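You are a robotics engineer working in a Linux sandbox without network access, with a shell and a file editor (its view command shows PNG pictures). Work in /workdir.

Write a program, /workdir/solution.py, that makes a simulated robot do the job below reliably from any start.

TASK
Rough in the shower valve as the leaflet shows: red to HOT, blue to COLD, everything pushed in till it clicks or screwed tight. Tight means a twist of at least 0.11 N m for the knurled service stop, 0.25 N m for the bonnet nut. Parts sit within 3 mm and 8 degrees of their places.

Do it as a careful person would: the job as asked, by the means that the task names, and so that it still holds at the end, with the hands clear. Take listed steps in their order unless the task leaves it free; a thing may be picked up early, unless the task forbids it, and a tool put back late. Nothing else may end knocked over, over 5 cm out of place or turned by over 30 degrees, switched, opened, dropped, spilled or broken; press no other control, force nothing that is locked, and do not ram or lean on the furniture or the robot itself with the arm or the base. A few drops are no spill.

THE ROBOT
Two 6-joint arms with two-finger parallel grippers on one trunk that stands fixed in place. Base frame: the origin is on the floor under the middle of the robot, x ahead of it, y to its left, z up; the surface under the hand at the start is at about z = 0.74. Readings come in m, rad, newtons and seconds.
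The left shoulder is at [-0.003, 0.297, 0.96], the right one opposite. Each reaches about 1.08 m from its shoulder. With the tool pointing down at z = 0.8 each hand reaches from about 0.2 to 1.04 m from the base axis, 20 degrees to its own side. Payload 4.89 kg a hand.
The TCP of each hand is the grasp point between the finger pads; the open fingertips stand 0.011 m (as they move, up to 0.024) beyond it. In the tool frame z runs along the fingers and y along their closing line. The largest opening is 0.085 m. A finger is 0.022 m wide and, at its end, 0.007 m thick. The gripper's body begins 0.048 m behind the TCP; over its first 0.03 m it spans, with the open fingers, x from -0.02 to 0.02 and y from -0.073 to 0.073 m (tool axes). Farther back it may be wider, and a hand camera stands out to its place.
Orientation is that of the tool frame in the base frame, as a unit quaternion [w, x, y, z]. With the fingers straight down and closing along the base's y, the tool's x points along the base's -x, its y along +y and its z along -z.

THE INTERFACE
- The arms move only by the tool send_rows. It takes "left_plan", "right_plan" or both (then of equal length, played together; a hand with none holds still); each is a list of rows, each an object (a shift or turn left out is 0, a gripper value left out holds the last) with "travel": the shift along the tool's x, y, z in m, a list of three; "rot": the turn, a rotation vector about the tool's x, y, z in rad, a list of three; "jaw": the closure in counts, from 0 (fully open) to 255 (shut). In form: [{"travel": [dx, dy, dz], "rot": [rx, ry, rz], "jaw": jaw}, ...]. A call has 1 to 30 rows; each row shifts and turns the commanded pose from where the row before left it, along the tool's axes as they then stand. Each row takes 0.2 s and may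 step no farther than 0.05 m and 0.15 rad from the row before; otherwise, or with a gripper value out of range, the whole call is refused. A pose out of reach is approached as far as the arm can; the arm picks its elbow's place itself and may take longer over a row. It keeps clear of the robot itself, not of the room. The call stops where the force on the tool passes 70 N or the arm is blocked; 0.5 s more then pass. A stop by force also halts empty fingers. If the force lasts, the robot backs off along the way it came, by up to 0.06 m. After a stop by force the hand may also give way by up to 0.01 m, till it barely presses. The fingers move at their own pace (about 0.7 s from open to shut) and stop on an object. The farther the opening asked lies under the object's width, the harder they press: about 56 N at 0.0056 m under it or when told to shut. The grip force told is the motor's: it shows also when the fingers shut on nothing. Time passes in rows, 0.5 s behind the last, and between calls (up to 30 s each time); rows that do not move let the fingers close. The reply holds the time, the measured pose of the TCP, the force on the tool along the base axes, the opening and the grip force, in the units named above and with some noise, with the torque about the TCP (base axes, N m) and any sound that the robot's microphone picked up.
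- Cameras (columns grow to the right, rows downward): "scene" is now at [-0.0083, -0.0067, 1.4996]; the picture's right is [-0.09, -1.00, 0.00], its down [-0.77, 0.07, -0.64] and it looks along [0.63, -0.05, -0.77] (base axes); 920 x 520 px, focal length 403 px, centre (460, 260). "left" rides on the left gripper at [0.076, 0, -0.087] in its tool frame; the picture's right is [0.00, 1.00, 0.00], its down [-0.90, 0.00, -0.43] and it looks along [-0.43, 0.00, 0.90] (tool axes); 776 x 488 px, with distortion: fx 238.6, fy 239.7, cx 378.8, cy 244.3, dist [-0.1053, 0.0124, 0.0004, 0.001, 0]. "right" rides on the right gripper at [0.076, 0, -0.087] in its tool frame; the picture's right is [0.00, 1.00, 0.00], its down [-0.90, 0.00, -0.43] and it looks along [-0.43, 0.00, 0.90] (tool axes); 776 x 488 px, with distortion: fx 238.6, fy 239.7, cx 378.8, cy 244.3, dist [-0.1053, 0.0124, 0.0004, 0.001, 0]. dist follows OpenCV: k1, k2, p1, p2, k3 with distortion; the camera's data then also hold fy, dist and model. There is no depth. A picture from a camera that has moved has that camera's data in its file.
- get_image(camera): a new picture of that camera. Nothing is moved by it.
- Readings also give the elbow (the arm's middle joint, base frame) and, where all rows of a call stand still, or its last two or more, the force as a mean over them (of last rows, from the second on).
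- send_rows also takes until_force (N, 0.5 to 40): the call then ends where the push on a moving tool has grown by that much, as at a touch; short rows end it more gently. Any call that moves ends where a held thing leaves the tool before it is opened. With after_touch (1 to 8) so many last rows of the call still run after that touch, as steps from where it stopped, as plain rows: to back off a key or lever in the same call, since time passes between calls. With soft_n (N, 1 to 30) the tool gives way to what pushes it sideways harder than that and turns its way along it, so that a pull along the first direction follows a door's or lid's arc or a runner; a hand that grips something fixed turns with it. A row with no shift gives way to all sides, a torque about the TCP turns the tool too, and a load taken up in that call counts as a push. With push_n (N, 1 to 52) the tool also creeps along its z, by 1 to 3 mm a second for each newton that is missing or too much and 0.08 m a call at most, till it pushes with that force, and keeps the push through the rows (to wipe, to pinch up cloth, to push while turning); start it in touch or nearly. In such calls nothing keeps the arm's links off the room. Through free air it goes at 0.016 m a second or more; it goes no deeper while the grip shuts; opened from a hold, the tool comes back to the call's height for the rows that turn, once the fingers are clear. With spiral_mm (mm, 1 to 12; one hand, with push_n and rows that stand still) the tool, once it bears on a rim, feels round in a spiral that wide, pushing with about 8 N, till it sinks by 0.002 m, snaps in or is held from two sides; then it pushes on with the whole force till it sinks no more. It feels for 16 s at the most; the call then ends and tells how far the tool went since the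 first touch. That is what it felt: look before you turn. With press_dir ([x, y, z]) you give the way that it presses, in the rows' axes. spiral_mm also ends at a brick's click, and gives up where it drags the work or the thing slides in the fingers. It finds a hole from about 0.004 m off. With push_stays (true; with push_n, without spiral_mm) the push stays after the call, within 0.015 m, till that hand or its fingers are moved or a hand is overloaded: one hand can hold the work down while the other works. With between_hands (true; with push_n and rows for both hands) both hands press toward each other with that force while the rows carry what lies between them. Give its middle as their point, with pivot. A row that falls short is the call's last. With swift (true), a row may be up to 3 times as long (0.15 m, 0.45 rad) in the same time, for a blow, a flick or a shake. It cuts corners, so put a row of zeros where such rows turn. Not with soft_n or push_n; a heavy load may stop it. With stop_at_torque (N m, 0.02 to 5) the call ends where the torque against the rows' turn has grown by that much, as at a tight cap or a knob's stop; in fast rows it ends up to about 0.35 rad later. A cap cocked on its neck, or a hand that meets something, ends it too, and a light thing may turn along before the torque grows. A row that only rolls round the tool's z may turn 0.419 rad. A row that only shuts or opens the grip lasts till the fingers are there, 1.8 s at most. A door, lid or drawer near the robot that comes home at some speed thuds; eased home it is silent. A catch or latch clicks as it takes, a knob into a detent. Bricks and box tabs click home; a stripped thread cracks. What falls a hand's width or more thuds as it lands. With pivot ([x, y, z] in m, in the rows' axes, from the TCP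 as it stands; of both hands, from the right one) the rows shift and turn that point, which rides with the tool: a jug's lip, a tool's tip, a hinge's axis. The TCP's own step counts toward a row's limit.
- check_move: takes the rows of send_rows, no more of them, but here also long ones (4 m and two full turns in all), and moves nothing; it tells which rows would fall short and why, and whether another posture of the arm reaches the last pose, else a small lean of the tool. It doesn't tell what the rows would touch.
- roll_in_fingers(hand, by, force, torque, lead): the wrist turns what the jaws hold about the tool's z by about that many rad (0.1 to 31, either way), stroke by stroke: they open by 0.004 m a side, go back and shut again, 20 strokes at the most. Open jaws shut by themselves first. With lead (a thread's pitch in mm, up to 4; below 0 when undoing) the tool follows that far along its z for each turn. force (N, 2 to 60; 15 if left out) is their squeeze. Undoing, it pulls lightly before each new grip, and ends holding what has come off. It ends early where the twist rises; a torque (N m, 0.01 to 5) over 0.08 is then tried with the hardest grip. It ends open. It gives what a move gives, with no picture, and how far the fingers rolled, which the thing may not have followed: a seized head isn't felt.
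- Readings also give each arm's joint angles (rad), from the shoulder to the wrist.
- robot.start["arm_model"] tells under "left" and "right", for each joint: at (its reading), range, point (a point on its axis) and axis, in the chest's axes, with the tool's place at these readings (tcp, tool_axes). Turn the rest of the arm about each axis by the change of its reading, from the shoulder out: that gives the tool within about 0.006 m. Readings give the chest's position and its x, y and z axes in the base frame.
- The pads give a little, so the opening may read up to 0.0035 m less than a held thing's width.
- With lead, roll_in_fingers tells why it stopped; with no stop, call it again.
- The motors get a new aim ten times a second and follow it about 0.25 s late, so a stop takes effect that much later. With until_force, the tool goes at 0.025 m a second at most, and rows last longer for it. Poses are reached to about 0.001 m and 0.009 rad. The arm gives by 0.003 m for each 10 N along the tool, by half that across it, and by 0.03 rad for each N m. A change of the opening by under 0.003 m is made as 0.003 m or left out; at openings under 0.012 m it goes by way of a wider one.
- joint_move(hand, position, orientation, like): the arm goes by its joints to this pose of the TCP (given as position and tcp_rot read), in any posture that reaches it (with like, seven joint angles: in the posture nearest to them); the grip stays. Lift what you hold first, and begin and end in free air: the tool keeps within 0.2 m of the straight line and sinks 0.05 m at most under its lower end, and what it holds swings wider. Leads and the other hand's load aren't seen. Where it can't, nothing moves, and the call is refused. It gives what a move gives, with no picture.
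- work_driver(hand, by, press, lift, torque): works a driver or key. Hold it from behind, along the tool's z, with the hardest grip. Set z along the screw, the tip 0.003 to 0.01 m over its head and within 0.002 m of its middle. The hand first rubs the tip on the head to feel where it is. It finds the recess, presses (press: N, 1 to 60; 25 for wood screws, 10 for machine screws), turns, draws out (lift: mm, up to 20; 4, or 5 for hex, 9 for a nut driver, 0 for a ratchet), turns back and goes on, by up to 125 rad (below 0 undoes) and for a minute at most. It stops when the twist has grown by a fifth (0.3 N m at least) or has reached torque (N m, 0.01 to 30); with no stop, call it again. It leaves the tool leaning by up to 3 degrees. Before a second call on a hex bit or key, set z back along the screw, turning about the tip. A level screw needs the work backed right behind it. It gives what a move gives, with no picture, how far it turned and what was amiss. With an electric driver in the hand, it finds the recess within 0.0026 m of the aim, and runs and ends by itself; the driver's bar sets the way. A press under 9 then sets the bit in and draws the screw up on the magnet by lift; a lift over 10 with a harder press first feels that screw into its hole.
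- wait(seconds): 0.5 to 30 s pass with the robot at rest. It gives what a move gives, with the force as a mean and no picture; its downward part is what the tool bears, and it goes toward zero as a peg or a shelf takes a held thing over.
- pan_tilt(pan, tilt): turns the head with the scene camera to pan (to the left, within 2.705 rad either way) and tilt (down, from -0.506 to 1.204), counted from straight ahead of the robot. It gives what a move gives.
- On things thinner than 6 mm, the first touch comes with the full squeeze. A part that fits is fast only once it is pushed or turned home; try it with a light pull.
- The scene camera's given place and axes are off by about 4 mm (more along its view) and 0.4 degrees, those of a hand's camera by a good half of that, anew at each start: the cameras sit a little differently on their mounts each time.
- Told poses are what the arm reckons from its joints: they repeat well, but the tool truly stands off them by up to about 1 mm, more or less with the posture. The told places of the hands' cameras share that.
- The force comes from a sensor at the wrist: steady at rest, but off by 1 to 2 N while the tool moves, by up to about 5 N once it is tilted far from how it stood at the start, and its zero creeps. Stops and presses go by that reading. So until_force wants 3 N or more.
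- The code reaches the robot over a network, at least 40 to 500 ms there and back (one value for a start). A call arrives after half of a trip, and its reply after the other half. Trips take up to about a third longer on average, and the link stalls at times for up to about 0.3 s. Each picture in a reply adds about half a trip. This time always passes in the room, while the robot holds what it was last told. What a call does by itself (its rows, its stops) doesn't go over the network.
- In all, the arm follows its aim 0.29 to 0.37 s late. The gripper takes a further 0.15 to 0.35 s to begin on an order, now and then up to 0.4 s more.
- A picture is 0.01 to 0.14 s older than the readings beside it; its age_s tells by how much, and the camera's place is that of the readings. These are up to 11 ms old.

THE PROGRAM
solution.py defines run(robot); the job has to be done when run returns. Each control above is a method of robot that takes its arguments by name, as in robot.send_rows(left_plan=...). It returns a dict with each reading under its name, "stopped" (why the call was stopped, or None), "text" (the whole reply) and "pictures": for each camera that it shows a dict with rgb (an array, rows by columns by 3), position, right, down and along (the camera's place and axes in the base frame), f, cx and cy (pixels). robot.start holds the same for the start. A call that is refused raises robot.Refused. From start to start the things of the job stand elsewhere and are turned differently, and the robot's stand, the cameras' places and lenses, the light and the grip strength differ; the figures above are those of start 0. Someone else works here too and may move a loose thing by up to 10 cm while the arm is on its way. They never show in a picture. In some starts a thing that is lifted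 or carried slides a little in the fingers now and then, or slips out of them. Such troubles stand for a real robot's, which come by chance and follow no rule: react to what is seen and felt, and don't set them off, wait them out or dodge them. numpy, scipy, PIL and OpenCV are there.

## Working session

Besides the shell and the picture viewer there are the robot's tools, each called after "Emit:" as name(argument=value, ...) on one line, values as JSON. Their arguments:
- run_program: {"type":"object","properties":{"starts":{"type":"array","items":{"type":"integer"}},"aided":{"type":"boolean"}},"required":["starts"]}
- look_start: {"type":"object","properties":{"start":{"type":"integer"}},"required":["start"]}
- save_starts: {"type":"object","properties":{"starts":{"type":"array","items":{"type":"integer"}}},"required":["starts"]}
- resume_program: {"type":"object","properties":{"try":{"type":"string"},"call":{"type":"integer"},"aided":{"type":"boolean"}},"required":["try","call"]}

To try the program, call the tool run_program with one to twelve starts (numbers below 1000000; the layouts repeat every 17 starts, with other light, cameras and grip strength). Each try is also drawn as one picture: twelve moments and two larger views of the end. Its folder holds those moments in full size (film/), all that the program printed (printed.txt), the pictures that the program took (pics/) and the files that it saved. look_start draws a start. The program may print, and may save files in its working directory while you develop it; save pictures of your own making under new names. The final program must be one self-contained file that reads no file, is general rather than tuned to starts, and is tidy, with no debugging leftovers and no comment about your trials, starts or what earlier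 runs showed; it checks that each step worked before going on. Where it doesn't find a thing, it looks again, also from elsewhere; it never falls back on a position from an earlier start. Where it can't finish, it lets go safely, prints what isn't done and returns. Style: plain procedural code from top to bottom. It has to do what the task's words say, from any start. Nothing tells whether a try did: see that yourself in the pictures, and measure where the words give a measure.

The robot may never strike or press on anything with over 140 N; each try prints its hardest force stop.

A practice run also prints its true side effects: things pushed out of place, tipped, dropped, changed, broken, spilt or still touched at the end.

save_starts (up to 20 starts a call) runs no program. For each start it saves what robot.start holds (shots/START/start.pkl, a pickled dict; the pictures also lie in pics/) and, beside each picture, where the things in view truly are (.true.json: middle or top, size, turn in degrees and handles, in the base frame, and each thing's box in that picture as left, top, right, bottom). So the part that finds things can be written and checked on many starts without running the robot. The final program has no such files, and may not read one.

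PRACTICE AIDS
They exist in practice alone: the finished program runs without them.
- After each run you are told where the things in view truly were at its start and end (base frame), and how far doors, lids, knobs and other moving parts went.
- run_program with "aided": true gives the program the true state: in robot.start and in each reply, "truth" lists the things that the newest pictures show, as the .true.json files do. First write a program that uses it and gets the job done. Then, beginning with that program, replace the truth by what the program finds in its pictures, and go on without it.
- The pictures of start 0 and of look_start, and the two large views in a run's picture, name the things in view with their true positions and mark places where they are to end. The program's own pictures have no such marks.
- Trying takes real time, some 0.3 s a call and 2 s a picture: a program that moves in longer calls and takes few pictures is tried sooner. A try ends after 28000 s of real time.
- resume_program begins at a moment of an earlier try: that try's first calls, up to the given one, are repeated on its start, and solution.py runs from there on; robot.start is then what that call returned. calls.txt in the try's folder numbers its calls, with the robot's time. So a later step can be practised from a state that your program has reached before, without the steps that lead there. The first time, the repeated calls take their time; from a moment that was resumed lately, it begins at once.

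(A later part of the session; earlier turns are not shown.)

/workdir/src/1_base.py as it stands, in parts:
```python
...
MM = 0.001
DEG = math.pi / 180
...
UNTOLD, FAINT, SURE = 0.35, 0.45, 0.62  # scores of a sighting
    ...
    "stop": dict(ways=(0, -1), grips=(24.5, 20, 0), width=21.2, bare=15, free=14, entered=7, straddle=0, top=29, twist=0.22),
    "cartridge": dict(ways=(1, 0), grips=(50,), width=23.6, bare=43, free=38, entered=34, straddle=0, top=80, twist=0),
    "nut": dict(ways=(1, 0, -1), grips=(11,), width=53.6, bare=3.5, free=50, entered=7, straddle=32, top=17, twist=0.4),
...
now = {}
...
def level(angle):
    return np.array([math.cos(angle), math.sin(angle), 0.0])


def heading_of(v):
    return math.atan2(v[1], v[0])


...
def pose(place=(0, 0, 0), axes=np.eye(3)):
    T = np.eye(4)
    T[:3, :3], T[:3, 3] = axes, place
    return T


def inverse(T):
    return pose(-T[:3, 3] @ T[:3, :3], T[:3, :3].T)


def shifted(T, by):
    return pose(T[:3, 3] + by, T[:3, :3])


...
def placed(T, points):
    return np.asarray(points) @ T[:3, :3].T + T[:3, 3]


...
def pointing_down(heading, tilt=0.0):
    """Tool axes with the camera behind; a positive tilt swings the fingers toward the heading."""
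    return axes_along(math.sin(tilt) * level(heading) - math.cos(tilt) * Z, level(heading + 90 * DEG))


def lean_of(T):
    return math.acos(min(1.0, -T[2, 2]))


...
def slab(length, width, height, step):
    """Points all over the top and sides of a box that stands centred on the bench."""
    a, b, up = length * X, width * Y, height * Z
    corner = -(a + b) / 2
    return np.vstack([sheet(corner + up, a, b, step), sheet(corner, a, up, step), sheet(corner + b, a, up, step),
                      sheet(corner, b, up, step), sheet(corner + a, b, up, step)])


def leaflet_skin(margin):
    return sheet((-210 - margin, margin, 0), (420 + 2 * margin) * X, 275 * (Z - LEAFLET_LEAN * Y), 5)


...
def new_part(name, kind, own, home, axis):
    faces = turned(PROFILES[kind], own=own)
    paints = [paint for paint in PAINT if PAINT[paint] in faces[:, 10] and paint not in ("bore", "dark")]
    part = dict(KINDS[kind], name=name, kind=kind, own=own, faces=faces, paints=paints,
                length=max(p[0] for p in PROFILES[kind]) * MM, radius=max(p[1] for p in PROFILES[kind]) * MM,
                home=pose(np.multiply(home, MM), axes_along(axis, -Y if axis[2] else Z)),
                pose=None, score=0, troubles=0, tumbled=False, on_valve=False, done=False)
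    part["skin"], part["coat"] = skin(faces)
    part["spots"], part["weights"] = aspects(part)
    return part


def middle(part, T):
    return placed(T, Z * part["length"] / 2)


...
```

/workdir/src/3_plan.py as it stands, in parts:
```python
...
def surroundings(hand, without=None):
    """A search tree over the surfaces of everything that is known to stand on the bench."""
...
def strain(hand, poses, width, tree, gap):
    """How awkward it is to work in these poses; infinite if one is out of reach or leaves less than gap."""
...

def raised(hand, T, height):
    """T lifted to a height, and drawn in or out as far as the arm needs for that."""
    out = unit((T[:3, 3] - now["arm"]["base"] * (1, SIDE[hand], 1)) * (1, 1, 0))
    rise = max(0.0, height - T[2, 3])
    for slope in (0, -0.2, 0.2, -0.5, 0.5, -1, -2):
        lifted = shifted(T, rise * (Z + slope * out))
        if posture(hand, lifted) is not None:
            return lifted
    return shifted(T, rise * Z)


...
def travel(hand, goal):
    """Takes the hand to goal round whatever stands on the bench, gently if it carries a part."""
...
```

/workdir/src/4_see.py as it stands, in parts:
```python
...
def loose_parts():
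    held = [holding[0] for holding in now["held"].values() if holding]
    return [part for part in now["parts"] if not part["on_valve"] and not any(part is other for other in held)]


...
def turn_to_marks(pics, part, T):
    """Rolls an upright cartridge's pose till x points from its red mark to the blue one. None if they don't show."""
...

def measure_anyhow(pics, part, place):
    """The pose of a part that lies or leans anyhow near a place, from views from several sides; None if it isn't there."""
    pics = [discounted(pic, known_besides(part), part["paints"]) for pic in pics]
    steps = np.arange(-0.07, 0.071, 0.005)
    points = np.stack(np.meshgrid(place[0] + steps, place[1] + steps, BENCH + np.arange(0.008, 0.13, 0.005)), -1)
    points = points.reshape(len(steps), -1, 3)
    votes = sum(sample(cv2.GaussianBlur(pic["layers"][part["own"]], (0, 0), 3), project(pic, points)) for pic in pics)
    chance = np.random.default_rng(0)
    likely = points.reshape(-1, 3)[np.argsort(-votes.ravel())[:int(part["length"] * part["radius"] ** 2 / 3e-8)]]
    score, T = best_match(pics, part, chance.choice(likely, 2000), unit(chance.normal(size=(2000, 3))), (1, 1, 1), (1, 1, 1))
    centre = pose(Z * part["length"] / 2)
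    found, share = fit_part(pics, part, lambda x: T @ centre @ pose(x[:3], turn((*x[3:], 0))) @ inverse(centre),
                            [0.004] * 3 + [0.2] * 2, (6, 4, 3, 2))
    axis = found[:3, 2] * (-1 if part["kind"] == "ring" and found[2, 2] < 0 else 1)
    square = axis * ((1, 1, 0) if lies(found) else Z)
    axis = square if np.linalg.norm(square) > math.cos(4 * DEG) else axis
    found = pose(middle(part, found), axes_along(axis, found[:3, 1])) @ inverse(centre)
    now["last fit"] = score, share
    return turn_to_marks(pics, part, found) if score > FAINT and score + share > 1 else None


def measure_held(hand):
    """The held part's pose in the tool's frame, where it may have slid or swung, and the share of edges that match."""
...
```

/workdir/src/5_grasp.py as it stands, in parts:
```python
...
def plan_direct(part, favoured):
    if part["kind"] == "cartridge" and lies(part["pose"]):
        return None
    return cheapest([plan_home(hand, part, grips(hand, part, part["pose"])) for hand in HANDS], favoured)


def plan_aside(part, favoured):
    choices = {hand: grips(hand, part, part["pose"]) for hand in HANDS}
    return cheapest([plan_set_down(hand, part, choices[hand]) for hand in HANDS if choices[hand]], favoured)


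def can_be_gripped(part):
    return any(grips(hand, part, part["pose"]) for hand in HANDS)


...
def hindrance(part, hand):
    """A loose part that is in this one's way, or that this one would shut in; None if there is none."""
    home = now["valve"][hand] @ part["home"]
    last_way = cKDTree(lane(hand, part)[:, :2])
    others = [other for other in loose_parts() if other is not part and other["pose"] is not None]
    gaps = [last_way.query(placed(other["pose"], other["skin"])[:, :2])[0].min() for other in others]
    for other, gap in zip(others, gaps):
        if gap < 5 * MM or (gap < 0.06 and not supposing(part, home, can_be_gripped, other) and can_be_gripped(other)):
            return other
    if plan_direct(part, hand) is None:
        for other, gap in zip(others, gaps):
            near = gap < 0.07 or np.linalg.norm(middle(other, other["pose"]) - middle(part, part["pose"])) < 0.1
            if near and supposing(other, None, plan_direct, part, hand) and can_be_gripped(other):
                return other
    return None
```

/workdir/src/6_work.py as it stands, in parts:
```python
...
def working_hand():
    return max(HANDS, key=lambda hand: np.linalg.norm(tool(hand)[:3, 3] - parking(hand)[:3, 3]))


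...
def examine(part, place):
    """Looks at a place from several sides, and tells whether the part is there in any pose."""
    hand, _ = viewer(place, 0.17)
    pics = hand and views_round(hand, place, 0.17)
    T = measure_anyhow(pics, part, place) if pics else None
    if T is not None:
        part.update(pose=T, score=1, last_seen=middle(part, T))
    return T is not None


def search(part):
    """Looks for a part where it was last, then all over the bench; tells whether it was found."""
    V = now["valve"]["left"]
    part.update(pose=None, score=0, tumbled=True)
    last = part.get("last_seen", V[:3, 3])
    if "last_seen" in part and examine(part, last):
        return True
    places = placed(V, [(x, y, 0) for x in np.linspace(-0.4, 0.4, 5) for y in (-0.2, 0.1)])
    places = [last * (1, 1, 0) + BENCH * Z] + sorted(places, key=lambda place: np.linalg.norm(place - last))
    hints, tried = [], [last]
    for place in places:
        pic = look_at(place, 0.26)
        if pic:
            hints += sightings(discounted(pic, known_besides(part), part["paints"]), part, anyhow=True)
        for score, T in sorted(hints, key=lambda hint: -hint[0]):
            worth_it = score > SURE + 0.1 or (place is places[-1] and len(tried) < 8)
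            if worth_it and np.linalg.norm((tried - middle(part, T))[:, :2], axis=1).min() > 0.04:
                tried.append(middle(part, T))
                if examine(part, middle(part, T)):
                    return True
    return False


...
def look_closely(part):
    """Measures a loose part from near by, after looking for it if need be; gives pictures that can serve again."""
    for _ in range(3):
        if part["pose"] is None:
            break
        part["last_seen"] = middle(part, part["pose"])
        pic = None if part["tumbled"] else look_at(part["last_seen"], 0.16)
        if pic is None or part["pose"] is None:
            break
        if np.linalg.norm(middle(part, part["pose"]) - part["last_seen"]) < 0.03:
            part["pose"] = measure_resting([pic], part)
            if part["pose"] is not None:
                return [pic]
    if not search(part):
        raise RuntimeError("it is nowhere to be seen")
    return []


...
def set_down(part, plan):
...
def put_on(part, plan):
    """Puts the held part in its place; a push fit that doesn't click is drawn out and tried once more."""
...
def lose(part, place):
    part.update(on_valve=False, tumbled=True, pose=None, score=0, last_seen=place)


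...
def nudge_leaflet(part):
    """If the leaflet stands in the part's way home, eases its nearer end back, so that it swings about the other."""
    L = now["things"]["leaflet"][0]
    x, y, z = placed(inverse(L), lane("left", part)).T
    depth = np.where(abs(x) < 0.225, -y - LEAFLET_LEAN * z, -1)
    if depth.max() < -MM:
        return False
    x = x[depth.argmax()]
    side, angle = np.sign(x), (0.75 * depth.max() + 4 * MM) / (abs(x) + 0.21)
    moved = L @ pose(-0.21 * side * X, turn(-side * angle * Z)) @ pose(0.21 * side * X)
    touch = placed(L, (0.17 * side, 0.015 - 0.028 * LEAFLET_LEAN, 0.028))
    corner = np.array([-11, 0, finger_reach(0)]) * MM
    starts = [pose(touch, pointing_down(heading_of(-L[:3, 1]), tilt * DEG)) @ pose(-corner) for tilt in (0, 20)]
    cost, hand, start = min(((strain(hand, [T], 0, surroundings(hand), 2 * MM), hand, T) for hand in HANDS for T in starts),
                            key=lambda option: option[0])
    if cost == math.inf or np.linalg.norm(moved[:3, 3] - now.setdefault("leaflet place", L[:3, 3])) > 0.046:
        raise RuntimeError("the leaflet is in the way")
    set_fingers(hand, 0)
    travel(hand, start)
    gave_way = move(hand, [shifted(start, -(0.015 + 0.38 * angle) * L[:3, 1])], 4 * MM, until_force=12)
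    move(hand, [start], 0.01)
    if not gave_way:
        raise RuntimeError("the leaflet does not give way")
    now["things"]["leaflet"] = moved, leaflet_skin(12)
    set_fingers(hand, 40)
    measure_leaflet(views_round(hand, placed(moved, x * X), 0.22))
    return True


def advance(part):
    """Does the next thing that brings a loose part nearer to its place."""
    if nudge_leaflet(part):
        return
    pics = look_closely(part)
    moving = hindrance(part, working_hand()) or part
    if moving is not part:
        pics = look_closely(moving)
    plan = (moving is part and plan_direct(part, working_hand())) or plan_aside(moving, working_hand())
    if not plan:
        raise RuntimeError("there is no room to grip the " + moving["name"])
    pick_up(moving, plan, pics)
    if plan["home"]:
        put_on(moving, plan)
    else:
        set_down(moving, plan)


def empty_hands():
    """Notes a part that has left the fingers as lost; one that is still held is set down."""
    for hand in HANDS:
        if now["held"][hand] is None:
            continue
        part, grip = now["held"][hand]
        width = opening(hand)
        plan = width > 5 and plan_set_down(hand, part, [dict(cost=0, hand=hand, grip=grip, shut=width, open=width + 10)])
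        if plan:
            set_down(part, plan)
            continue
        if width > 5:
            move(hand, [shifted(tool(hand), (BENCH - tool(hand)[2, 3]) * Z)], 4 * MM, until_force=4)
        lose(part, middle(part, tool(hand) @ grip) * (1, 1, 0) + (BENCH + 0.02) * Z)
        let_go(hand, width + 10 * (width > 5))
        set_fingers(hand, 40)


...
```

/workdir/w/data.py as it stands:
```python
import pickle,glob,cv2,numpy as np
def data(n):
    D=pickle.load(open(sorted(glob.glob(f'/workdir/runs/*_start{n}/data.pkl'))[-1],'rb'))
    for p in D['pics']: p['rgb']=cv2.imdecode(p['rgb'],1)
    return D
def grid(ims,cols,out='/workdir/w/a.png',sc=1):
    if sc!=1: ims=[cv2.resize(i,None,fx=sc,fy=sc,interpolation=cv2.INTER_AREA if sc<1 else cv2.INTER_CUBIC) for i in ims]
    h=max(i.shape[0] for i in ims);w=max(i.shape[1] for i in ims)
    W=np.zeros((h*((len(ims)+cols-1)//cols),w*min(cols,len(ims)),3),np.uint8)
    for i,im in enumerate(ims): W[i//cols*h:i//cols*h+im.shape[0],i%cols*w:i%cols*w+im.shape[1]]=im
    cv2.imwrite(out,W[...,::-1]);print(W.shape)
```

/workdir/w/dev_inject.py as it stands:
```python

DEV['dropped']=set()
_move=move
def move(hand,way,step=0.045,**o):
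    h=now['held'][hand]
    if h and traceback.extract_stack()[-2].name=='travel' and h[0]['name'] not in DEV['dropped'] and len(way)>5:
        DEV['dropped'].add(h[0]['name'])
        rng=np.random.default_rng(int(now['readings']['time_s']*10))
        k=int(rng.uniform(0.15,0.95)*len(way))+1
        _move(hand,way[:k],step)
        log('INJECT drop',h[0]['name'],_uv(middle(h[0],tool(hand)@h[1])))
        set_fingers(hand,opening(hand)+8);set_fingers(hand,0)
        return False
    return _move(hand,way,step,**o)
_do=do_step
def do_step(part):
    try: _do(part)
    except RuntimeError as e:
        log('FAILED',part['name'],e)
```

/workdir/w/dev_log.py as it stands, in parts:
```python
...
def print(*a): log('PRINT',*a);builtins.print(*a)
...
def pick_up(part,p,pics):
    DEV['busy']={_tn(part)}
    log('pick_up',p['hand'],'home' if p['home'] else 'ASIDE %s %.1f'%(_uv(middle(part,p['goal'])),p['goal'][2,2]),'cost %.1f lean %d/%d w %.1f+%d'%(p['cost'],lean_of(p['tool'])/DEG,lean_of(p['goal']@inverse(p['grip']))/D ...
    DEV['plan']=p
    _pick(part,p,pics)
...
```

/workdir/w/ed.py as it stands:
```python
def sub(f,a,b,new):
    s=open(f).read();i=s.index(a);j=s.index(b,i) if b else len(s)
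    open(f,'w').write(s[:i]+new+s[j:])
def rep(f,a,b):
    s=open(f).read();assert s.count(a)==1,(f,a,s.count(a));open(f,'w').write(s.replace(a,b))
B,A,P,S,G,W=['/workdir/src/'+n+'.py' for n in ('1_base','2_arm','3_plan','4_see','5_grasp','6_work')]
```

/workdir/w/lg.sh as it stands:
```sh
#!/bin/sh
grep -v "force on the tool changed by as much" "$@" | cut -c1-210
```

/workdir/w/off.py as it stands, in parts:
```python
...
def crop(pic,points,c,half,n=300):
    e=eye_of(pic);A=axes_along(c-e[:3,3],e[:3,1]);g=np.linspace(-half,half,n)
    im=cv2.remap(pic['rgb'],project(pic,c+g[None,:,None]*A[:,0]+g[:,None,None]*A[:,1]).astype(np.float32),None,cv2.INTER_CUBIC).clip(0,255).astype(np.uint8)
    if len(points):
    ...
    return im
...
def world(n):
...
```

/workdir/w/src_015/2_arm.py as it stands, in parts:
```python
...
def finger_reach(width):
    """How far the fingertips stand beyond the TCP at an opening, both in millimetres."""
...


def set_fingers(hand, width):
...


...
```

Emit:
run_program(starts=[17,30,31,28], aided=true)

```text
start 17: the program ran to its end; ended at 3847 s after 1335 calls; force stops 0; side effects: sv stop0 on the floor; picture: runs/020_start17/film.png
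truly, at the start (base frame, m): valve cartridge middle [0.81, -0.219, 0.78], turned -3.0 degrees; red supply tail middle [0.709, 0.124, 0.748], turned 157.0 degrees; red test cap middle [0.756, 0.225, 0.752], turned 102.0 degrees; knurled service stop middle [0.379, -0.323, 0.751], turned -46.0 degrees; blue supply tail middle [0.538, -0.214, 0.748], turned -77.0 degrees; blue test cap middle [0.396, -0.219, 0.752], turned -21.0 degrees; knurled service stop middle [0.502, -0.314, 0.751], turned 16.0 degrees; copper riser middle [0.576, -0.4, 0.748], turned 45.0 degrees; blanking plug middle [0.413, -0.119, 0.752], turned -111.0 degrees; bonnet nut middle [0.631, 0.062, 0.748], turned -56.0 degrees; limit ring middle [0.487, -0.089, 0.748], turned -177.0 degrees; plaster guard middle [0.909, -0.064, 0.768], turned 120.0 degrees; drilled block middle [0.598, -0.3, 0.75], turned -135.0 degrees; leaflet middle [0.86, -0.393, 0.873], turned -139.0 degrees
truly, at the end (base frame, m): red supply tail middle [0.767, 0.01, 0.782], turned 135.0 degrees; red test cap middle [0.801, 0.045, 0.782], turned -45.0 degrees; blue supply tail middle [0.57, -0.187, 0.782], turned -45.0 degrees; blue test cap middle [0.535, -0.222, 0.782], turned -47.0 degrees; knurled service stop middle [0.626, -0.131, 0.809], turned 80.0 degrees; copper riser middle [0.737, -0.157, 0.782], turned 45.0 degrees; blanking plug middle [0.626, -0.046, 0.782], turned -136.0 degrees; plaster guard middle [0.668, -0.088, 0.839], turned -169.0 degrees; drilled block middle [0.598, -0.3, 0.75], turned -135.0 degrees
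service stop at COLD: it slipped out of the fingers
service stop at HOT: it slipped out of the fingers
service stop at HOT: it is nowhere to be seen
service stop at HOT: it is nowhere to be seen
service stop at HOT: it is nowhere to be seen
service stop at HOT: it is nowhere to be seen
service stop at HOT: it is nowhere to be seen
service stop at HOT: it is nowhere to be seen
service stop at HOT: it is nowhere to be seen
valve cartridge: it slipped out of the fingers
bonnet nut: it slipped out of the fingers
limit ring: it slipped out of the fingers
red supply tail: it slipped out of the fingers
blue supply tail: it slipped out of the fingers
blue test cap: it slipped out of the fingers
red test cap: it slipped out of the fingers
blanking plug: it slipped out of the fingers
copper riser: it slipped out of the fingers
plaster guard: it slipped out of the fingers
Not done: service stop at HOT

start 30: the program ran to its end; ended at 2090 s after 751 calls; force stops 0; side effects: none; picture: runs/020_start30/film.png
truly, at the start (base frame, m): valve cartridge middle [0.845, 0.037, 0.78], turned -3.0 degrees; red supply tail middle [0.756, 0.072, 0.748], turned 130.0 degrees; red test cap middle [0.71, 0.116, 0.752], turned 153.0 degrees; knurled service stop middle [0.559, -0.039, 0.751], turned -168.0 degrees; blue supply tail middle [0.501, -0.212, 0.748], turned -56.0 degrees; blue test cap middle [0.489, -0.113, 0.752], turned -26.0 degrees; knurled service stop middle [0.451, -0.351, 0.751], turned 105.0 degrees; copper riser middle [0.545, -0.451, 0.748], turned 37.0 degrees; blanking plug middle [0.532, -0.266, 0.752], turned -123.0 degrees; bonnet nut middle [0.901, 0.192, 0.748], turned 136.0 degrees; limit ring middle [0.789, 0.003, 0.748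], turned -32.0 degrees; plaster guard middle [0.985, -0.019, 0.768], turned -155.0 degrees; drilled block middle [0.633, -0.336, 0.75], turned -135.0 degrees; leaflet middle [0.887, -0.379, 0.873], turned -125.0 degrees
truly, at the end (base frame, m): red supply tail middle [0.802, -0.025, 0.782], turned 135.0 degrees; red test cap middle [0.837, 0.01, 0.782], turned 135.0 degrees; knurled service stop middle [0.746, -0.081, 0.809], turned 65.0 degrees; blue supply tail middle [0.605, -0.222, 0.782], turned 135.0 degrees; blue test cap middle [0.57, -0.257, 0.782], turned 135.0 degrees; knurled service stop middle [0.661, -0.166, 0.809], turned 166.0 degrees; copper riser middle [0.772, -0.192, 0.782], turned 45.0 degrees; blanking plug middle [0.66, -0.08, 0.782], turned 45.0 degrees; plaster guard middle [0.704, -0.124, 0.839], turned -157.0 degrees; drilled block middle [0.633, -0.336, 0.75], turned -135.0 degrees
service stop at COLD: it slipped out of the fingers
service stop at HOT: it slipped out of the fingers
valve cartridge: it slipped out of the fingers
bonnet nut: it slipped out of the fingers
bonnet nut: it has slid in the fingers
limit ring: it slipped out of the fingers
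red supply tail: it slipped out of the fingers
blue supply tail: it slipped out of the fingers
blue supply tail: it slipped out of the fingers
blue test cap: it slipped out of the fingers
red test cap: it slipped out of the fingers
blanking plug: the fingers missed it
copper riser: it slipped out of the fingers
plaster guard: it slipped out of the fingers
The valve is roughed in.

start 31: the program ran to its end; ended at 2616 s after 956 calls; force stops 0; side effects: none; picture: runs/020_start31/film.png
truly, at the start (base frame, m): valve cartridge middle [0.923, 0.043, 0.78], turned 123.0 degrees; red supply tail middle [0.903, 0.233, 0.748], turned 123.0 degrees; red test cap middle [0.819, 0.226, 0.752], turned 108.0 degrees; knurled service stop middle [0.575, -0.145, 0.751], turned -156.0 degrees; blue supply tail middle [0.58, -0.045, 0.748], turned -63.0 degrees; blue test cap middle [0.637, -0.106, 0.752], turned -77.0 degrees; knurled service stop middle [0.452, -0.168, 0.751], turned -36.0 degrees; copper riser middle [0.563, -0.275, 0.748], turned 57.0 degrees; blanking plug middle [0.683, 0.055, 0.752], turned -116.0 degrees; bonnet nut middle [0.931, 0.16, 0.748], turned -97.0 degrees; limit ring middle [0.61, -0.221, 0.748], turned -168.0 degrees; plaster guard middle [0.743, 0.18, 0.768], turned -54.0 degrees; drilled block middle [0.704, -0.194, 0.75], turned -135.0 degrees; leaflet middle [0.914, -0.308, 0.873], turned -129.0 degrees
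truly, at the end (base frame, m): valve cartridge middle [0.837, 0.03, 0.775], turned 143.0 degrees; red supply tail middle [0.873, 0.116, 0.782], turned 135.0 degrees; red test cap middle [0.908, 0.151, 0.782], turned 135.0 degrees; knurled service stop middle [0.732, -0.025, 0.809], turned 62.0 degrees; blue supply tail middle [0.676, -0.081, 0.782], turned -45.0 degrees; blue test cap middle [0.641, -0.116, 0.782], turned -45.0 degrees; knurled service stop middle [0.817, 0.06, 0.809], turned -27.0 degrees; copper riser middle [0.843, -0.051, 0.782], turned 45.0 degrees; blanking plug middle [0.683, 0.055, 0.752], turned -116.0 degrees; bonnet nut middle [0.7, 0.107, 0.748], turned 15.0 degrees; limit ring middle [0.776, 0.02, 0.788], turned 22.0 degrees; plaster guard middle [0.741, 0.222, 0.768], turned -65.0 degrees
tridge
valve cartridge: there is no room to grip the valve cartridge
valve cartridge: there is no room to grip the valve cartridge
valve cartridge: there is no room to grip the valve cartridge
valve cartridge: there is no room to grip the valve cartridge
valve cartridge: it is nowhere to be seen
valve cartridge: there is no room to grip the valve cartridge
bonnet nut: there is no room to grip the valve cartridge
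bonnet nut: there is no room to grip the valve cartridge
bonnet nut: there is no room to grip the valve cartridge
bonnet nut: there is no room to grip the valve cartridge
bonnet nut: there is no room to grip the valve cartridge
bonnet nut: there is no room to grip the valve cartridge
bonnet nut: there is no room to grip the valve cartridge
bonnet nut: it slipped out of the fingers
limit ring: it slipped out of the fingers
limit ring: it is not home
limit ring: there is no room to grip the limit ring
limit ring: there is no room to grip the limit ring
limit ring: there is no room to grip the limit ring
limit ring: there is no room to grip the limit ring
limit ring: there is no room to grip the limit ring
limit ring: there is no room to grip the limit ring
red supply tail: it slipped out of the fingers
blue supply tail: it slipped out of the fingers
blue test cap: it slipped out of the fingers
red test cap: it slipped out of the fingers
blanking plug: the fingers met something on their way down
blanking plug: the fingers met something on their way down
blanking plug: the fingers met something on their way down
blanking plug: the fingers met something on their way down
blanking plug: the fingers met something on their way down
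blanking plug: the fingers met something on their way down
blanking plug: the fingers met something on their way down
blanking plug: the fingers met something on their way down
copper riser: there is no room to grip the valve cartridge
copper riser: it slipped out of the fingers
plaster guard: there is no room to grip the valve cartridge
plaster guard: there is no room to grip the valve cartridge
plaster guard: there is no room to grip the valve cartridge
plaster guard: there is no room to grip the valve cartridge
plaster guard: there is no room to grip the valve cartridge
plaster guard: there is no room to grip the valve cartridge
plaster guard: there is no room to grip the valve cartridge
plaster guard: there is no room to grip the valve cartridge
Not done: valve cartridge, bonnet nut, limit ring, blanking plug, plaster guard

start 28: the program ran to its end; ended at 2516 s after 848 calls; force stops 0; side effects: none; picture: runs/020_start28/film.png
truly, at the start (base frame, m): valve cartridge middle [0.937, 0.279, 0.78], turned 57.0 degrees; red supply tail middle [0.774, 0.089, 0.748], turned 156.0 degrees; red test cap middle [0.917, 0.216, 0.752], turned 161.0 degrees; knurled service stop middle [0.717, -0.452, 0.751], turned -132.0 degrees; blue supply tail middle [0.549, -0.062, 0.748], turned -50.0 degrees; blue test cap middle [0.474, -0.184, 0.752], turned -26.0 degrees; knurled service stop middle [0.638, 0.014, 0.751], turned -21.0 degrees; copper riser middle [0.562, -0.292, 0.748], turned 21.0 degrees; blanking plug middle [0.639, -0.149, 0.752], turned -143.0 degrees; bonnet nut middle [0.937, -0.064, 0.748], turned 79.0 degrees; limit ring middle [0.841, 0.14, 0.748], turned 73.0 degrees; plaster guard middle [1.05, 0.096, 0.768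], turned 114.0 degrees; drilled block middle [0.704, -0.265, 0.75], turned -135.0 degrees
truly, at the end (base frame, m): red supply tail middle [0.873, 0.046, 0.782], turned -53.0 degrees; red test cap middle [0.907, 0.08, 0.782], turned 136.0 degrees; knurled service stop middle [0.995, 0.049, 0.751], turned -164.0 degrees; blue supply tail middle [0.676, -0.151, 0.782], turned -45.0 degrees; blue test cap middle [0.641, -0.186, 0.782], turned -45.0 degrees; knurled service stop middle [0.732, -0.095, 0.809], turned -26.0 degrees; copper riser middle [0.843, -0.121, 0.782], turned 45.0 degrees; blanking plug middle [0.731, -0.01, 0.783], turned -129.0 degrees; bonnet nut middle [0.774, -0.053, 0.818], turned 27.0 degrees; plaster guard middle [0.774, -0.053, 0.839], turned 131.0 degrees
service stop at COLD: it slipped out of the fingers
service stop at HOT: it slipped out of the fingers
service stop at HOT: there is no room to grip the service stop at HOT
service stop at HOT: there is no room to grip the service stop at HOT
service stop at HOT: there is no room to grip the service stop at HOT
service stop at HOT: there is no room to grip the service stop at HOT
service stop at HOT: there is no room to grip the service stop at HOT
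service stop at HOT: there is no room to grip the service stop at HOT
service stop at HOT: there is no room to grip the service stop at HOT
valve cartridge: it slipped out of the fingers
bonnet nut: it slipped out of the fingers
bonnet nut: there is no room to grip the bonnet nut
bonnet nut: there is no room to grip the bonnet nut
bonnet nut: there is no room to grip the bonnet nut
bonnet nut: there is no room to grip the bonnet nut
limit ring: it slipped out of the fingers
red supply tail: it slipped out of the fingers
blue supply tail: it slipped out of the fingers
blue supply tail: it slipped out of the fingers
blue test cap: it slipped out of the fingers
red test cap: it slipped out of the fingers
copper riser: it slipped out of the fingers
plaster guard: it slipped out of the fingers
Not done: service stop at HOT
```

```bash
cd /workdir
for n in 17 30 31 28; do echo == $n; grep -h "INJECT\|measure_anyhow\|MOVED\|FAILED" runs/020_start$n/log.txt | sed 's/measure_anyhow//;s/service //;s/supply //;s/\.\( \|]\)/\1/g;s/  */ /g;s/INJECT drop/DROP/' | awk '!s[$2 $3 $(NF-1) $NF $(NF-2)]++' | grep -v DROP | cut -c1-120; done
```

```text
== 17
#73 stop at COLD at [-180 -23 20] 0.78 0.73 [-218 -56 14] 180 true [-218 -56 15] 180
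#148 stop at HOT at [-51 10 20] 0.45 0.45 none true [-59 -1 69] 0
#790 FAILED stop at HOT the service stop at HOT could not be fitted
#815 valve cartridge at [ 7 -133 20] 0.96 0.73 [ 65 -135 14] 90 true [ 65 -135 16] 90
#835 valve cartridge at [ -79 -150 17] 0.95 0.73 [ -79 -149 14] 90 true [ -80 -150 16] 90
#922 bonnet nut at [37 61 20] 0.96 0.80 [ 55 100 8] 0 true [ 55 100 8] 0
#979 limit ring at [-55 54 20] 0.92 0.87 [-50 130 8] 0 true [-50 130 8] 180
#1021 red tail at [167 0 20] 0.95 0.95 [168 -0 8] 90 true [167 -1 8] 90
#1066 blue tail at [-175 1 20] 0.90 0.93 [-171 0 8] 90 true [-172 -0 8] 90
#1088 MOVED blue test cap [-285 99 12] -> [-326 106 13] 90 -40.0
#1090 MOVED blue test cap [-326 106 13] -> [-346 107 13] 90 -45.0
#1112 blue test cap at [-303 71 20] 0.97 0.89 [-295 15 13] 90 true [-295 15 13] 90
#1158 red test cap at [223 14 20] 0.90 0.95 [290 12 12] 90 true [289 12 13] 90
#1206 blanking plug at [-41 102 20] 0.97 0.90 [-43 113 12] 90 true [-42 113 12] 90
#1253 copper riser at [ 1 -124 20] 0.83 0.87 [ 4 -111 16] 101 true [ 4 -111 16] 101
#1298 plaster guard at [ 43 -34 20] 0.41 0.00 none true [ 134 -230 28] 0
== 30
#72 stop at COLD at [-164 7 19] 0.84 0.89 [-149 -39 13] 180 true
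#143 stop at HOT at [14 71 19] 0.51 0.31 none true [ 85 121 10] 90
#204 MOVED limit ring [149 29 7] -> [158 36 7] 0 -25.0
#210 valve cartridge at [127 9 19] 0.64 0.70 [209 -40 16] 90 true [209 -40 15] 90
#229 valve cartridge at [ -81 -150 16] 0.88 0.68 [ -82 -150 16] 90 true [ -83 -150 15] 90
#312 MOVED limit ring [158 36 7] -> [150 36 7] 0 -27.0
#318 bonnet nut at [182 42 19] 0.96 0.82 [176 38 17] 19 true [175 38 16] 19
#389 limit ring at [127 30 19] 0.91 0.85 [127 30 8] 0 true [126 30 7] 0
#436 red tail at [166 0 19] 0.99 0.96 [166 0 8] 90 true [165 -0 7] 90
#498 blue tail at [-181 27 19] 0.92 0.96 [-181 33 7] 90 true [-181 33 7] 90
#541 blue test cap at [-199 39 19] 0.94 0.87 [-152 79 12] 90 true [-153 79 12] 90
#587 red test cap at [185 123 19] 0.92 0.90 [180 123 12] 90 true [179 123 12] 90
#616 blanking plug at [-300 11 19] 0.96 0.94 [-300 14 12] 90 true [-301 14 11] 90
#635 blanking plug at [-300 14 12] 0.89 0.88 [-301 78 12] 90 true [-302 78 11] 90
#683 copper riser at [-270 -119 19] 0.91 0.93 [-270 -119 6] 90 true [-270 -119 7] 90
#728 plaster guard at [ 222 -103 19] 0.90 0.99 [268 -70 27] 0 true [268 -70 27] 0
== 31
#70 MOVED blue test cap [-185 11 12] -> [-243 -58 12] 90 -79.0
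#76 stop at COLD at [-174 17 20] 0.92 0.64 [-142 27 11] 90 true [-141 27 11] 90
#134 stop at HOT at [-157 52 20] 0.95 0.81 [-142 11 11] 90 true [-142 11 11] 90
#195 valve cartridge at [ 27 -19 20] 0.76 0.52 [ 54 -37 34] 90 true [ 53 -35 35] 90
#324 FAILED valve cartridge the valve cartridge could not be fitted
#417 FAILED bonnet nut the bonnet nut could not be fitted
#422 MOVED plaster guard [ 93 137 28] -> [121 168 28] 0 -65.0
#444 limit ring at [-82 -14 20] 0.13 0.06 none true [ -33 -213 14] 40
#494 limit ring at [ -0 1 102] 0.72 0.81 [ 2 1 47] 0 true [ 2 1 48] 180
#539 FAILED limit ring the limit ring could not be fitted
#569 red tail at [189 17 20] 0.96 0.96 [190 23 8] 90 true [189 25 8] 90
#615 blue tail at [-173 40 20] 0.90 0.95 [-175 37 8] 90 true [-175 38 8] 90
#661 blue test cap at [-233 -36 20] 0.93 0.94 [-231 -36 13] 90 true [-232 -35 13] 90
#707 red test cap at [208 29 20] 0.93 0.97 [237 -14 13] 90 true [237 -14 13] 90
#798 MOVED bonnet nut [ 8 118 8] -> [ 11 117 8] 0 15.0
#807 FAILED blanking plug the blanking plug could not be fitted
#846 copper riser at [ -0 -124 20] 0.98 0.94 [ -1 -129 8] 90 true [ -2 -128 8] 90
#955 FAILED plaster guard the plaster guard could not be fitted
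== 28
#72 stop at HOT at [-324 -240 10] 0.77 0.73 [-323 -242 9] 90 true [-322 -242 11] 90
#97 stop at COLD at [-53 88 20] 0.75 0.72 [-20 83 10] 90 true [-19 85 11] 90
#164 stop at HOT at [ 49 -11 20] 0.47 0.37 none true [-59 0 69] 0
#175 stop at HOT at [248 -96 10] 0.77 0.67 [250 -98 9] 90 true [250 -97 11] 90
#229 FAILED stop at HOT the service stop at HOT could not be fitted
#251 MOVED red tail [101 101 8] -> [ 90 127 8] 90 -24.0
#251 MOVED red test cap [292 89 12] -> [367 80 13] 90 130.0
#257 valve cartridge at [25 8 20] 0.46 0.29 none true [ 91 178 19] 90
#374 bonnet nut at [ 41 -49 20] 0.54 0.88 [64 -5 -4] 99 true [184 -49 8] 0
#471 MOVED red tail [ 90 127 8] -> [ 85 144 8] 90 153.0
#477 limit ring at [57 28 20] 0.44 0.21 none true [ 61 159 8] 180
#498 MOVED red tail [ 85 144 8] -> [ 92 123 8] 90 -26.0
#534 red tail at [138 49 20] 0.87 0.89 [151 34 16] 101 true [152 34 17] 100
#598 blue tail at [-166 97 20] 0.91 0.95 [-168 81 8] 90 true [-167 81 8] 90
#640 blue test cap at [-262 60 20] 0.89 0.88 [-243 63 13] 90 true [-242 63 13] 90
#661 MOVED blanking plug [-191 21 20] -> [-152 35 12] 90 154.0
#685 red test cap at [329 60 20] 0.94 0.90 [321 61 12] 90 true [322 61 13] 90
#713 blanking plug at [-189 42 20] 0.86 0.91 [-152 35 12] 90 true [-152 35 12] 90
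#758 copper riser at [-232 -47 20] 0.84 0.86 [-272 -31 8] 90 true [-272 -30 8] 90
#796 MOVED knurled stop [250 -97 11] -> [229 -84 11] 90 -164.0
#802 plaster guard at [ 96 -29 20] 0.73 0.18 none true [ 131 -184 28] 0
```

```bash
cd /workdir && f(){ sh w/lg.sh runs/020_start$1/log.txt | awk -v a=$2 -v b=$3 '{n=substr($1,2)+0; if(n>=a&&n<=b)print}' | sed 's/\.\( \|]\)/\1/g;s/  */ /g' | cut -c1-150; }; f 17 1040 1092; echo; f 30 318 372; echo; f 28 477 500; echo; f 28 640 662; echo; grep -h "left the tool" runs/020*/log.txt | cut -c1-90; grep -h "push \|press_end" runs/020*/log.txt | awk '$2=="press_end"{printf "P%s ",$3} $2=="push"&&$3>9{printf "%s/%s ",$3,$5}'
```

```text
#1042 shows_at red supply tail 0.85 [-0.5 0.5 0.4] 90 135.0
#1042 do_step DONE red supply tail 3174 cpu 422
#1044 look_closely blue supply tail 0.63 [-181 2 7] 0.0 err [-0.1 -0.4 -0.8]
#1044 pick_up right home cost 0.0 lean 0/0 w 15.5+13
#1053 INJECT drop blue supply tail [-175 1 70]
#1055 PRINT blue supply tail: it slipped out of the fingers
#1066 measure_anyhow blue supply tail at [-175 1 20] 0.90 0.93 [-171 0 8] 90 true [-172 -0 8] 90
#1066 search blue supply tail True
#1066 look_closely blue supply tail 1 [-171 0 8] 0.0 T err [0.1 0.5 0 ]
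#1066 pick_up right home cost 0.0 lean 0/0 w 15.5+12
#1077 measure_held mid [-1.1 -0 1.3] rot 0.5 0.75 true [-0.1 -0.2 0.6] 90
#1081 send_rows heard: snap
#1082 push 28 gap 0.2 F [0 3.1 4.1]
#1086 shows_at blue supply tail 0.84 [0.5 0.5 0.2] 90 -45.0
#1086 do_step DONE blue supply tail 3270 cpu 438
#1088 MOVED blue test cap [-285 99 12] -> [-326 106 13] 90 -40.0
#1090 MOVED blue test cap [-326 106 13] -> [-346 107 13] 90 -45.0
#1090 look_closely blue test cap 0.98 [-346 107 12] 0.0 err [-0.1 0.5 -1.4]
#1090 pick_up right home cost 0.2 lean 15/15 w 24.3+12

#318 measure_anyhow bonnet nut at [182 42 19] 0.96 0.82 [176 38 17] 19 true [175 38 16] 19
#318 search bonnet nut True
#318 look_closely bonnet nut 1 [176 38 17] 0.9 T err [0.5 1.3 1 ]
#318 pick_up left home cost 0.1 lean 15/4 w 53.5+13
#329 measure_held mid [-3.4 0.2 0.8] rot -1.5 0.66 true [-3.9 -1.5 2.4] 2
#329 PRINT bonnet nut: it has slid in the fingers
#336 look_closely bonnet nut 1.0 [301 90 8] 1.0 err [1 0.5 2 ]
#336 pick_up left home cost 0.0 lean 0/0 w 53.5+12
#345 measure_held mid [ 0.7 0.1 -0.1] rot -0.7 0.78 true [ 0.8 -0.9 1 ] 0
#352 shows_at bonnet nut 0.98 [1.1 0.7 3 ] 0 53.0
#356 roll_in_fingers fingers rolled: 18.326 | strokes: 7
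#357 roll_in_fingers fingers rolled: 0.576 | strokes: 2 | stopped: the twist at the wrist rose to the torque asked for
#359 screw_down True
#364 push 7 gap 0.2 F [ 1.8 -0 4.9]
#365 press_end 0.2
#365 do_step DONE bonnet nut 1196 cpu 153
#367 look_closely limit ring 0.92 [151 36 8] 1.0 err [0.5 1.5 1.5]
#367 pick_up left home cost 0.0 lean 0/0 w 23.5+13

#477 measure_anyhow limit ring at [57 28 20] 0.44 0.21 none true [ 61 159 8] 180
#488 measure_anyhow limit ring at [ 61 162 8] 0.88 0.81 [ 61 158 8] 0 true [ 61 159 8] 180
#488 search limit ring True
#488 look_closely limit ring 1 [ 61 158 8] 1.0 T err [-0.3 -0.5 -0.1]
#488 pick_up left home cost 0.0 lean 0/0 w 23.4+13
#498 MOVED red supply tail [ 85 144 8] -> [ 92 123 8] 90 -26.0
#498 measure_held mid [-0.1 0.1 0.2] rot 0.4 0.66 true [ 0 1.4 -0.3] 180

#640 measure_anyhow blue test cap at [-262 60 20] 0.89 0.88 [-243 63 13] 90 true [-242 63 13] 90
#640 search blue test cap True
#640 look_closely blue test cap 1 [-243 63 13] 0.0 T err [-0.2 -0.5 -0.3]
#640 pick_up left home cost 0.1 lean 0/0 w 24.3+13
#650 measure_held mid [-0.1 0 0.3] rot 0.4 0.73 true [-0.9 -0.8 0.4] 90
#656 send_rows heard: snap
#657 push 26 gap 0.4 F [2.1 0.7 5.3]
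#661 MOVED blanking plug [-191 21 20] -> [-152 35 12] 90 154.0
#661 shows_at blue test cap 0.91 [-0.1 -0.1 -0.4] 90 -45.0
#661 do_step DONE blue test cap 2045 cpu 232

P0.6 49/-0.7 55/0.2 P0.2 P0.9 22/0.4 27/0.2 28/0.2 25/0.3 29/0.2 17/0.1 23/0.3 19/0.4 P0.2 43/-0.4 46/0.1 P0.1 P0.6 17/-0.2 20/0.4 13/0.3 26/0.4 27/0.7 16/0.8 30/0.2 32/2.0 P0.4 P0.3 47/-0.8 53/-0.0 P-0.0 P0.2 16/-0.0 29/0.2 22/0.2 25/0.3 21/0.5 16/1.3 21/0.2 31/0.2 P1.0 P0.8 14/0.6 26/0.3 22/0.4 23/-0.1 21/0.3 
```

```bash
cd /workdir && python - <<'E'
exec(open('w/ed.py').read())
sub(W,"def advance(part):","def empty_hands",'''def drag_clear(part):
    """Draws a part that can't be gripped toward more room, with the fingertips resting on it."""
    points = placed(part["pose"], part["skin"])
    top = points[points[:, 2] > points[:, 2].max() - MM].mean(0)
    around = surroundings("left", part).data
    around = cKDTree(around[around[:, 2] > points[:, 2].min() + 3 * MM, :2])

    def crowding(shift):
        to_edge = placed(inverse(now["valve"]["left"]), top + shift)[1] - 0.12
        return 100 * max(0, to_edge) + sum(np.exp(-around.query((points + k * shift)[:, :2])[0] / 0.015).mean()
                                           for k in (0.25, 0.5, 0.75, 1))

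    for shift in sorted((0.035 * level(heading * DEG) for heading in range(0, 360, 20)), key=crowding)[:5]:
        touches = [pose(top, pointing_down(heading * DEG, tilt * DEG)) @ pose(-finger_reach(0) * MM * Z)
                   for heading in range(0, 360, 30) for tilt in (0, 20)]
        hand, way = easiest([[shifted(T, 0.012 * Z), T, shifted(T, shift / 2), shifted(T, shift)] for T in touches])
        if hand:
            set_fingers(hand, 0)
            travel(hand, way[0])
            move(hand, [shifted(way[1], -3 * MM * Z)], 2 * MM, until_force=4)
            move(hand, [shifted(now["aim"][hand], shift - MM * Z)], 2 * MM, until_force=12)
            move(hand, [shifted(now["aim"][hand], 0.03 * Z)], 0.01)
            set_fingers(hand, 40)
            now["setbacks"].append(way[0])
            lose(part, middle(part, part["pose"]) + shift / 2)
            return
    raise RuntimeError("there is no room to grip the " + part["name"])


def advance(part):
    """Does the next thing that brings a loose part nearer to its place."""
    for other in loose_parts():
        if other is not part and other["pose"] is None and not other["missing"]:
            search(other)
    if nudge_leaflet(part):
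        return
    pics = look_closely(part)
    moving = hindrance(part, working_hand()) or part
    if moving is not part:
        pics = look_closely(moving)
    plan = (moving is part and plan_direct(part, working_hand())) or plan_aside(moving, working_hand())
    if not plan:
        drag_clear(moving)
    elif plan["home"]:
        pick_up(moving, plan, pics)
        put_on(moving, plan)
    else:
        pick_up(moving, plan, pics)
        set_down(moving, plan)


''')
rep(W,'''    starts = [pose(touch, pointing_down(heading_of(-L[:3, 1]), tilt * DEG)) @ pose(-corner) for tilt in (0, 20)]
    cost, hand, start = min(((strain(hand, [T], 0, surroundings(hand), 2 * MM), hand, T) for hand in HANDS for T in starts),
                            key=lambda option: option[0])
    if cost == math.inf or''','''    hand, way = easiest([[pose(touch, pointing_down(heading_of(-L[:3, 1]), tilt * DEG)) @ pose(-corner)] for tilt in (0, 20)])
    if not hand or''')
rep(W,'''    travel(hand, start)
    gave_way = move(hand, [shifted(start, -(0.015 + 0.38 * angle) * L[:3, 1])], 4 * MM, until_force=12)
    move(hand, [start], 0.01)
''','''    travel(hand, way[0])
    gave_way = move(hand, [shifted(way[0], -(0.015 + 0.38 * angle) * L[:3, 1])], 4 * MM, until_force=12)
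    move(hand, way, 0.01)
''')
rep(P,'''def raised(''','''def easiest(ways):
    """Of several ways for shut fingers, the hand and the way with the least strain; (None, None) if none will do."""
    trees = {hand: surroundings(hand) for hand in HANDS}
    cost, hand, way = min(((strain(hand, way, 0, trees[hand], 2 * MM) + lean_of(way[0]), hand, way)
                           for hand in HANDS for way in ways), key=lambda option: option[0])
    return (hand, way) if cost < math.inf else (None, None)


def raised(''')
rep(P,'''def easiest(ways):''','''def easiest(ways, touched=None):''')
rep(P,'''{hand: surroundings(hand) for hand in HANDS}''','''{hand: surroundings(hand, touched) for hand in HANDS}''')
rep(W,"shifted(T, shift)] for T in touches])","shifted(T, shift)] for T in touches], part)")
rep(W,"part.update(pose=T, score=1, last_seen=middle(part, T))","part.update(pose=T, score=1, missing=False, last_seen=middle(part, T))")
rep(W,"part.update(pose=None, score=0, tumbled=True)\n    last","part.update(pose=None, score=0, tumbled=True, missing=True)\n    last")
rep(B,"tumbled=False, on_valve","tumbled=False, missing=False, on_valve")
rep(W,'''        raise RuntimeError("it is nowhere to be seen")''','''        part["troubles"] += 2
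        raise RuntimeError("the %s is nowhere to be seen" % part["name"])''')
rep(B,'"cartridge": dict(ways=(1, 0), grips=(50,)','"cartridge": dict(ways=(1, 0), grips=(50, 68)')
rep(S,'''    now["last fit"] = score, share
    return turn_to_marks(pics, part, found) if score > FAINT and score + share > 1 else None
''','''    now["last fit"] = score, share
    x, y, z = placed(inverse(now["valve"][pics[0]["camera"]]) @ found, part["skin"]).T / MM
    sunk = (18 * (abs(x) < 105) * (abs(y) < 65) - z).max() > 4
    return turn_to_marks(pics, part, found) if score > FAINT and score + share > 1 and not sunk else None
''')
rep(G,'''                return other
    return None
''','''                return other
    if not can_be_gripped(part):
        own = cKDTree(placed(part["pose"], part["skin"]))
        gaps = [own.query(placed(other["pose"], other["skin"]))[0].min() for other in others]
        return next((others[k] for k in np.argsort(gaps) if gaps[k] < 0.035 and can_be_gripped(others[k])), None)
    return None
''')
E
cd w; cat > t23.py <<'E'
from off import *
import off
def load(f,n):
    world(n);E=pickle.load(open(f,'rb'));now['valve']=E['valve'];now['mount']=E['mount']
    now['things']={'leaflet':(E['things']['leaflet'],leaflet_skin(2)),'block':(E['things']['block'],slab(92,46,20,3))}
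    for p,q in zip(now['parts'],E['parts']): p.update(q)
    for p in E['pics']: p['rgb']=cv2.imdecode(p['rgb'],1).astype(np.float32)
    part=[p for p in now['parts'] if p['name']==E['name']][0];part['pose']=E['found']
    return E,part
if __name__=='__main__':
  ims=[]
  for f,n in (('../runs/020_start31/exam195.pkl',31),('../runs/020_start28/exam175.pkl',28)):
    E,part=load(f,n);V=now['valve']['left']
    q=hindrance(part,'left');pl=plan_aside(part,'left')
    print(part['name'],q and q['name'],pl and (pl['cost'],pl['shut'],pl['goal'][2,2]))
    ims+=[crop(p,[],middle(part,part['pose']),0.1,380) for p in E['pics'][:2]]
    off.set_fingers=lambda *a:0
    def tr(h,T): now['aim'][h]=T;print(' travel',h,placed(inverse(V),T[:3,3])/MM,lean_of(T))
    def mv(h,w,*a,**k): now['aim'][h]=w[-1];print('  move',placed(inverse(V),w[-1][:3,3])/MM)
    off.travel=tr;off.move=mv
    drag_clear(part)
  grid(ims,4)
E
python t23.py
```

```text
valve cartridge None None
 travel left [ 34.42 -40.19  87.01] 1.414276423180778e-06
  move [ 34.42 -40.19  72.01]
  move [ 59.06 -65.05  71.01]
  move [ 59.06 -65.05 101.01]
service stop at HOT plaster guard NoneTraceback (most recent call last):
  File "/workdir/w/t23.py", line 21, in <module>
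    drag_clear(part)
    ~~~~~~~~~~^^^^^^
  File "<string>", line 1782, in drag_clear
RuntimeError: there is no room to grip the service stop at HOT
```

View /workdir/w/a.png

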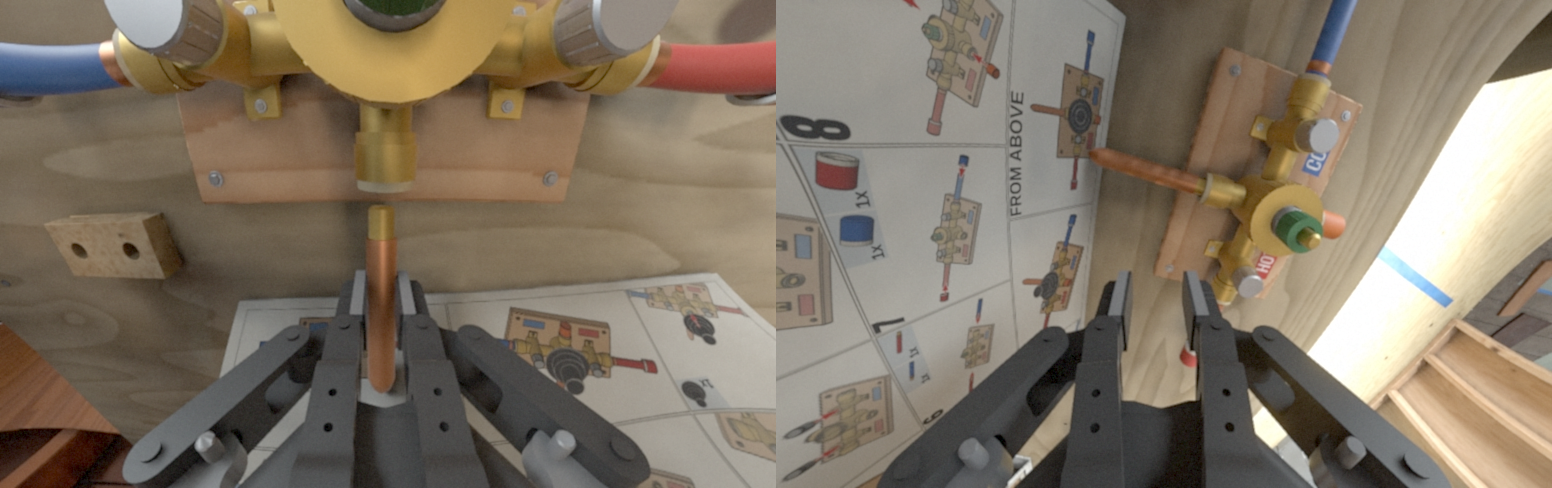

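```bash
cd /workdir && python - <<'E'
exec(open('w/ed.py').read())
sub(W,"    def crowding(shift):","    for shift in sorted",'''    def crowding(shift):
        near = sum(np.exp(-around.query((points + k * shift)[:, :2])[0] / 0.015).mean() for k in (0.25, 0.5, 0.75, 1))
        to_edge = placed(inverse(now["valve"]["left"]), top + shift)[1] - 0.12
        return near + 100 * max(0, to_edge) + 20 * max(0, math.hypot(*(top + shift)[:2]) - 0.9)

''')
rep(W,"for heading in range(0, 360, 30) for tilt in (0, 20)]","for heading in range(0, 360, 30) for tilt in (0, 20, 40)]")
E
cd w; sed -i "s/^    ims+=/    print([ (h,sum(joints_for(h,pose(middle(part,part['pose']),a)@pose(-0.02*Z)) is not None for _,_,a,_ in pinches(part,part['pose'])),len(grips(h,part,part['pose']))) for h in HANDS],part['pose'][:3,2:].T)\n    ims+=/" t23.py; python t23.py
```

```text
valve cartridge None None
[('left', 320, 0), ('right', 272, 0)] [[ 0.61  0.8   0.  ]
 [ 0.81 -0.    0.77]]
 travel left [ 34.42 -40.19  87.01] 1.414276423180778e-06
  move [ 34.42 -40.19  72.01]
  move [ 59.06 -65.05  71.01]
  move [ 59.06 -65.05 101.01]
service stop at HOT plaster guard None
[('left', 120, 0), ('right', 0, 0)] [[ 0.23 -0.97  0.  ]
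 [ 1.02  0.07  0.75]]
 travel left [242.51 -88.7   49.12] 0.6981317007989235
  move [242.51 -88.7   34.12]
  move [210.79 -73.93  33.12]
  move [210.79 -73.93  63.12]
(380, 1520, 3)
```

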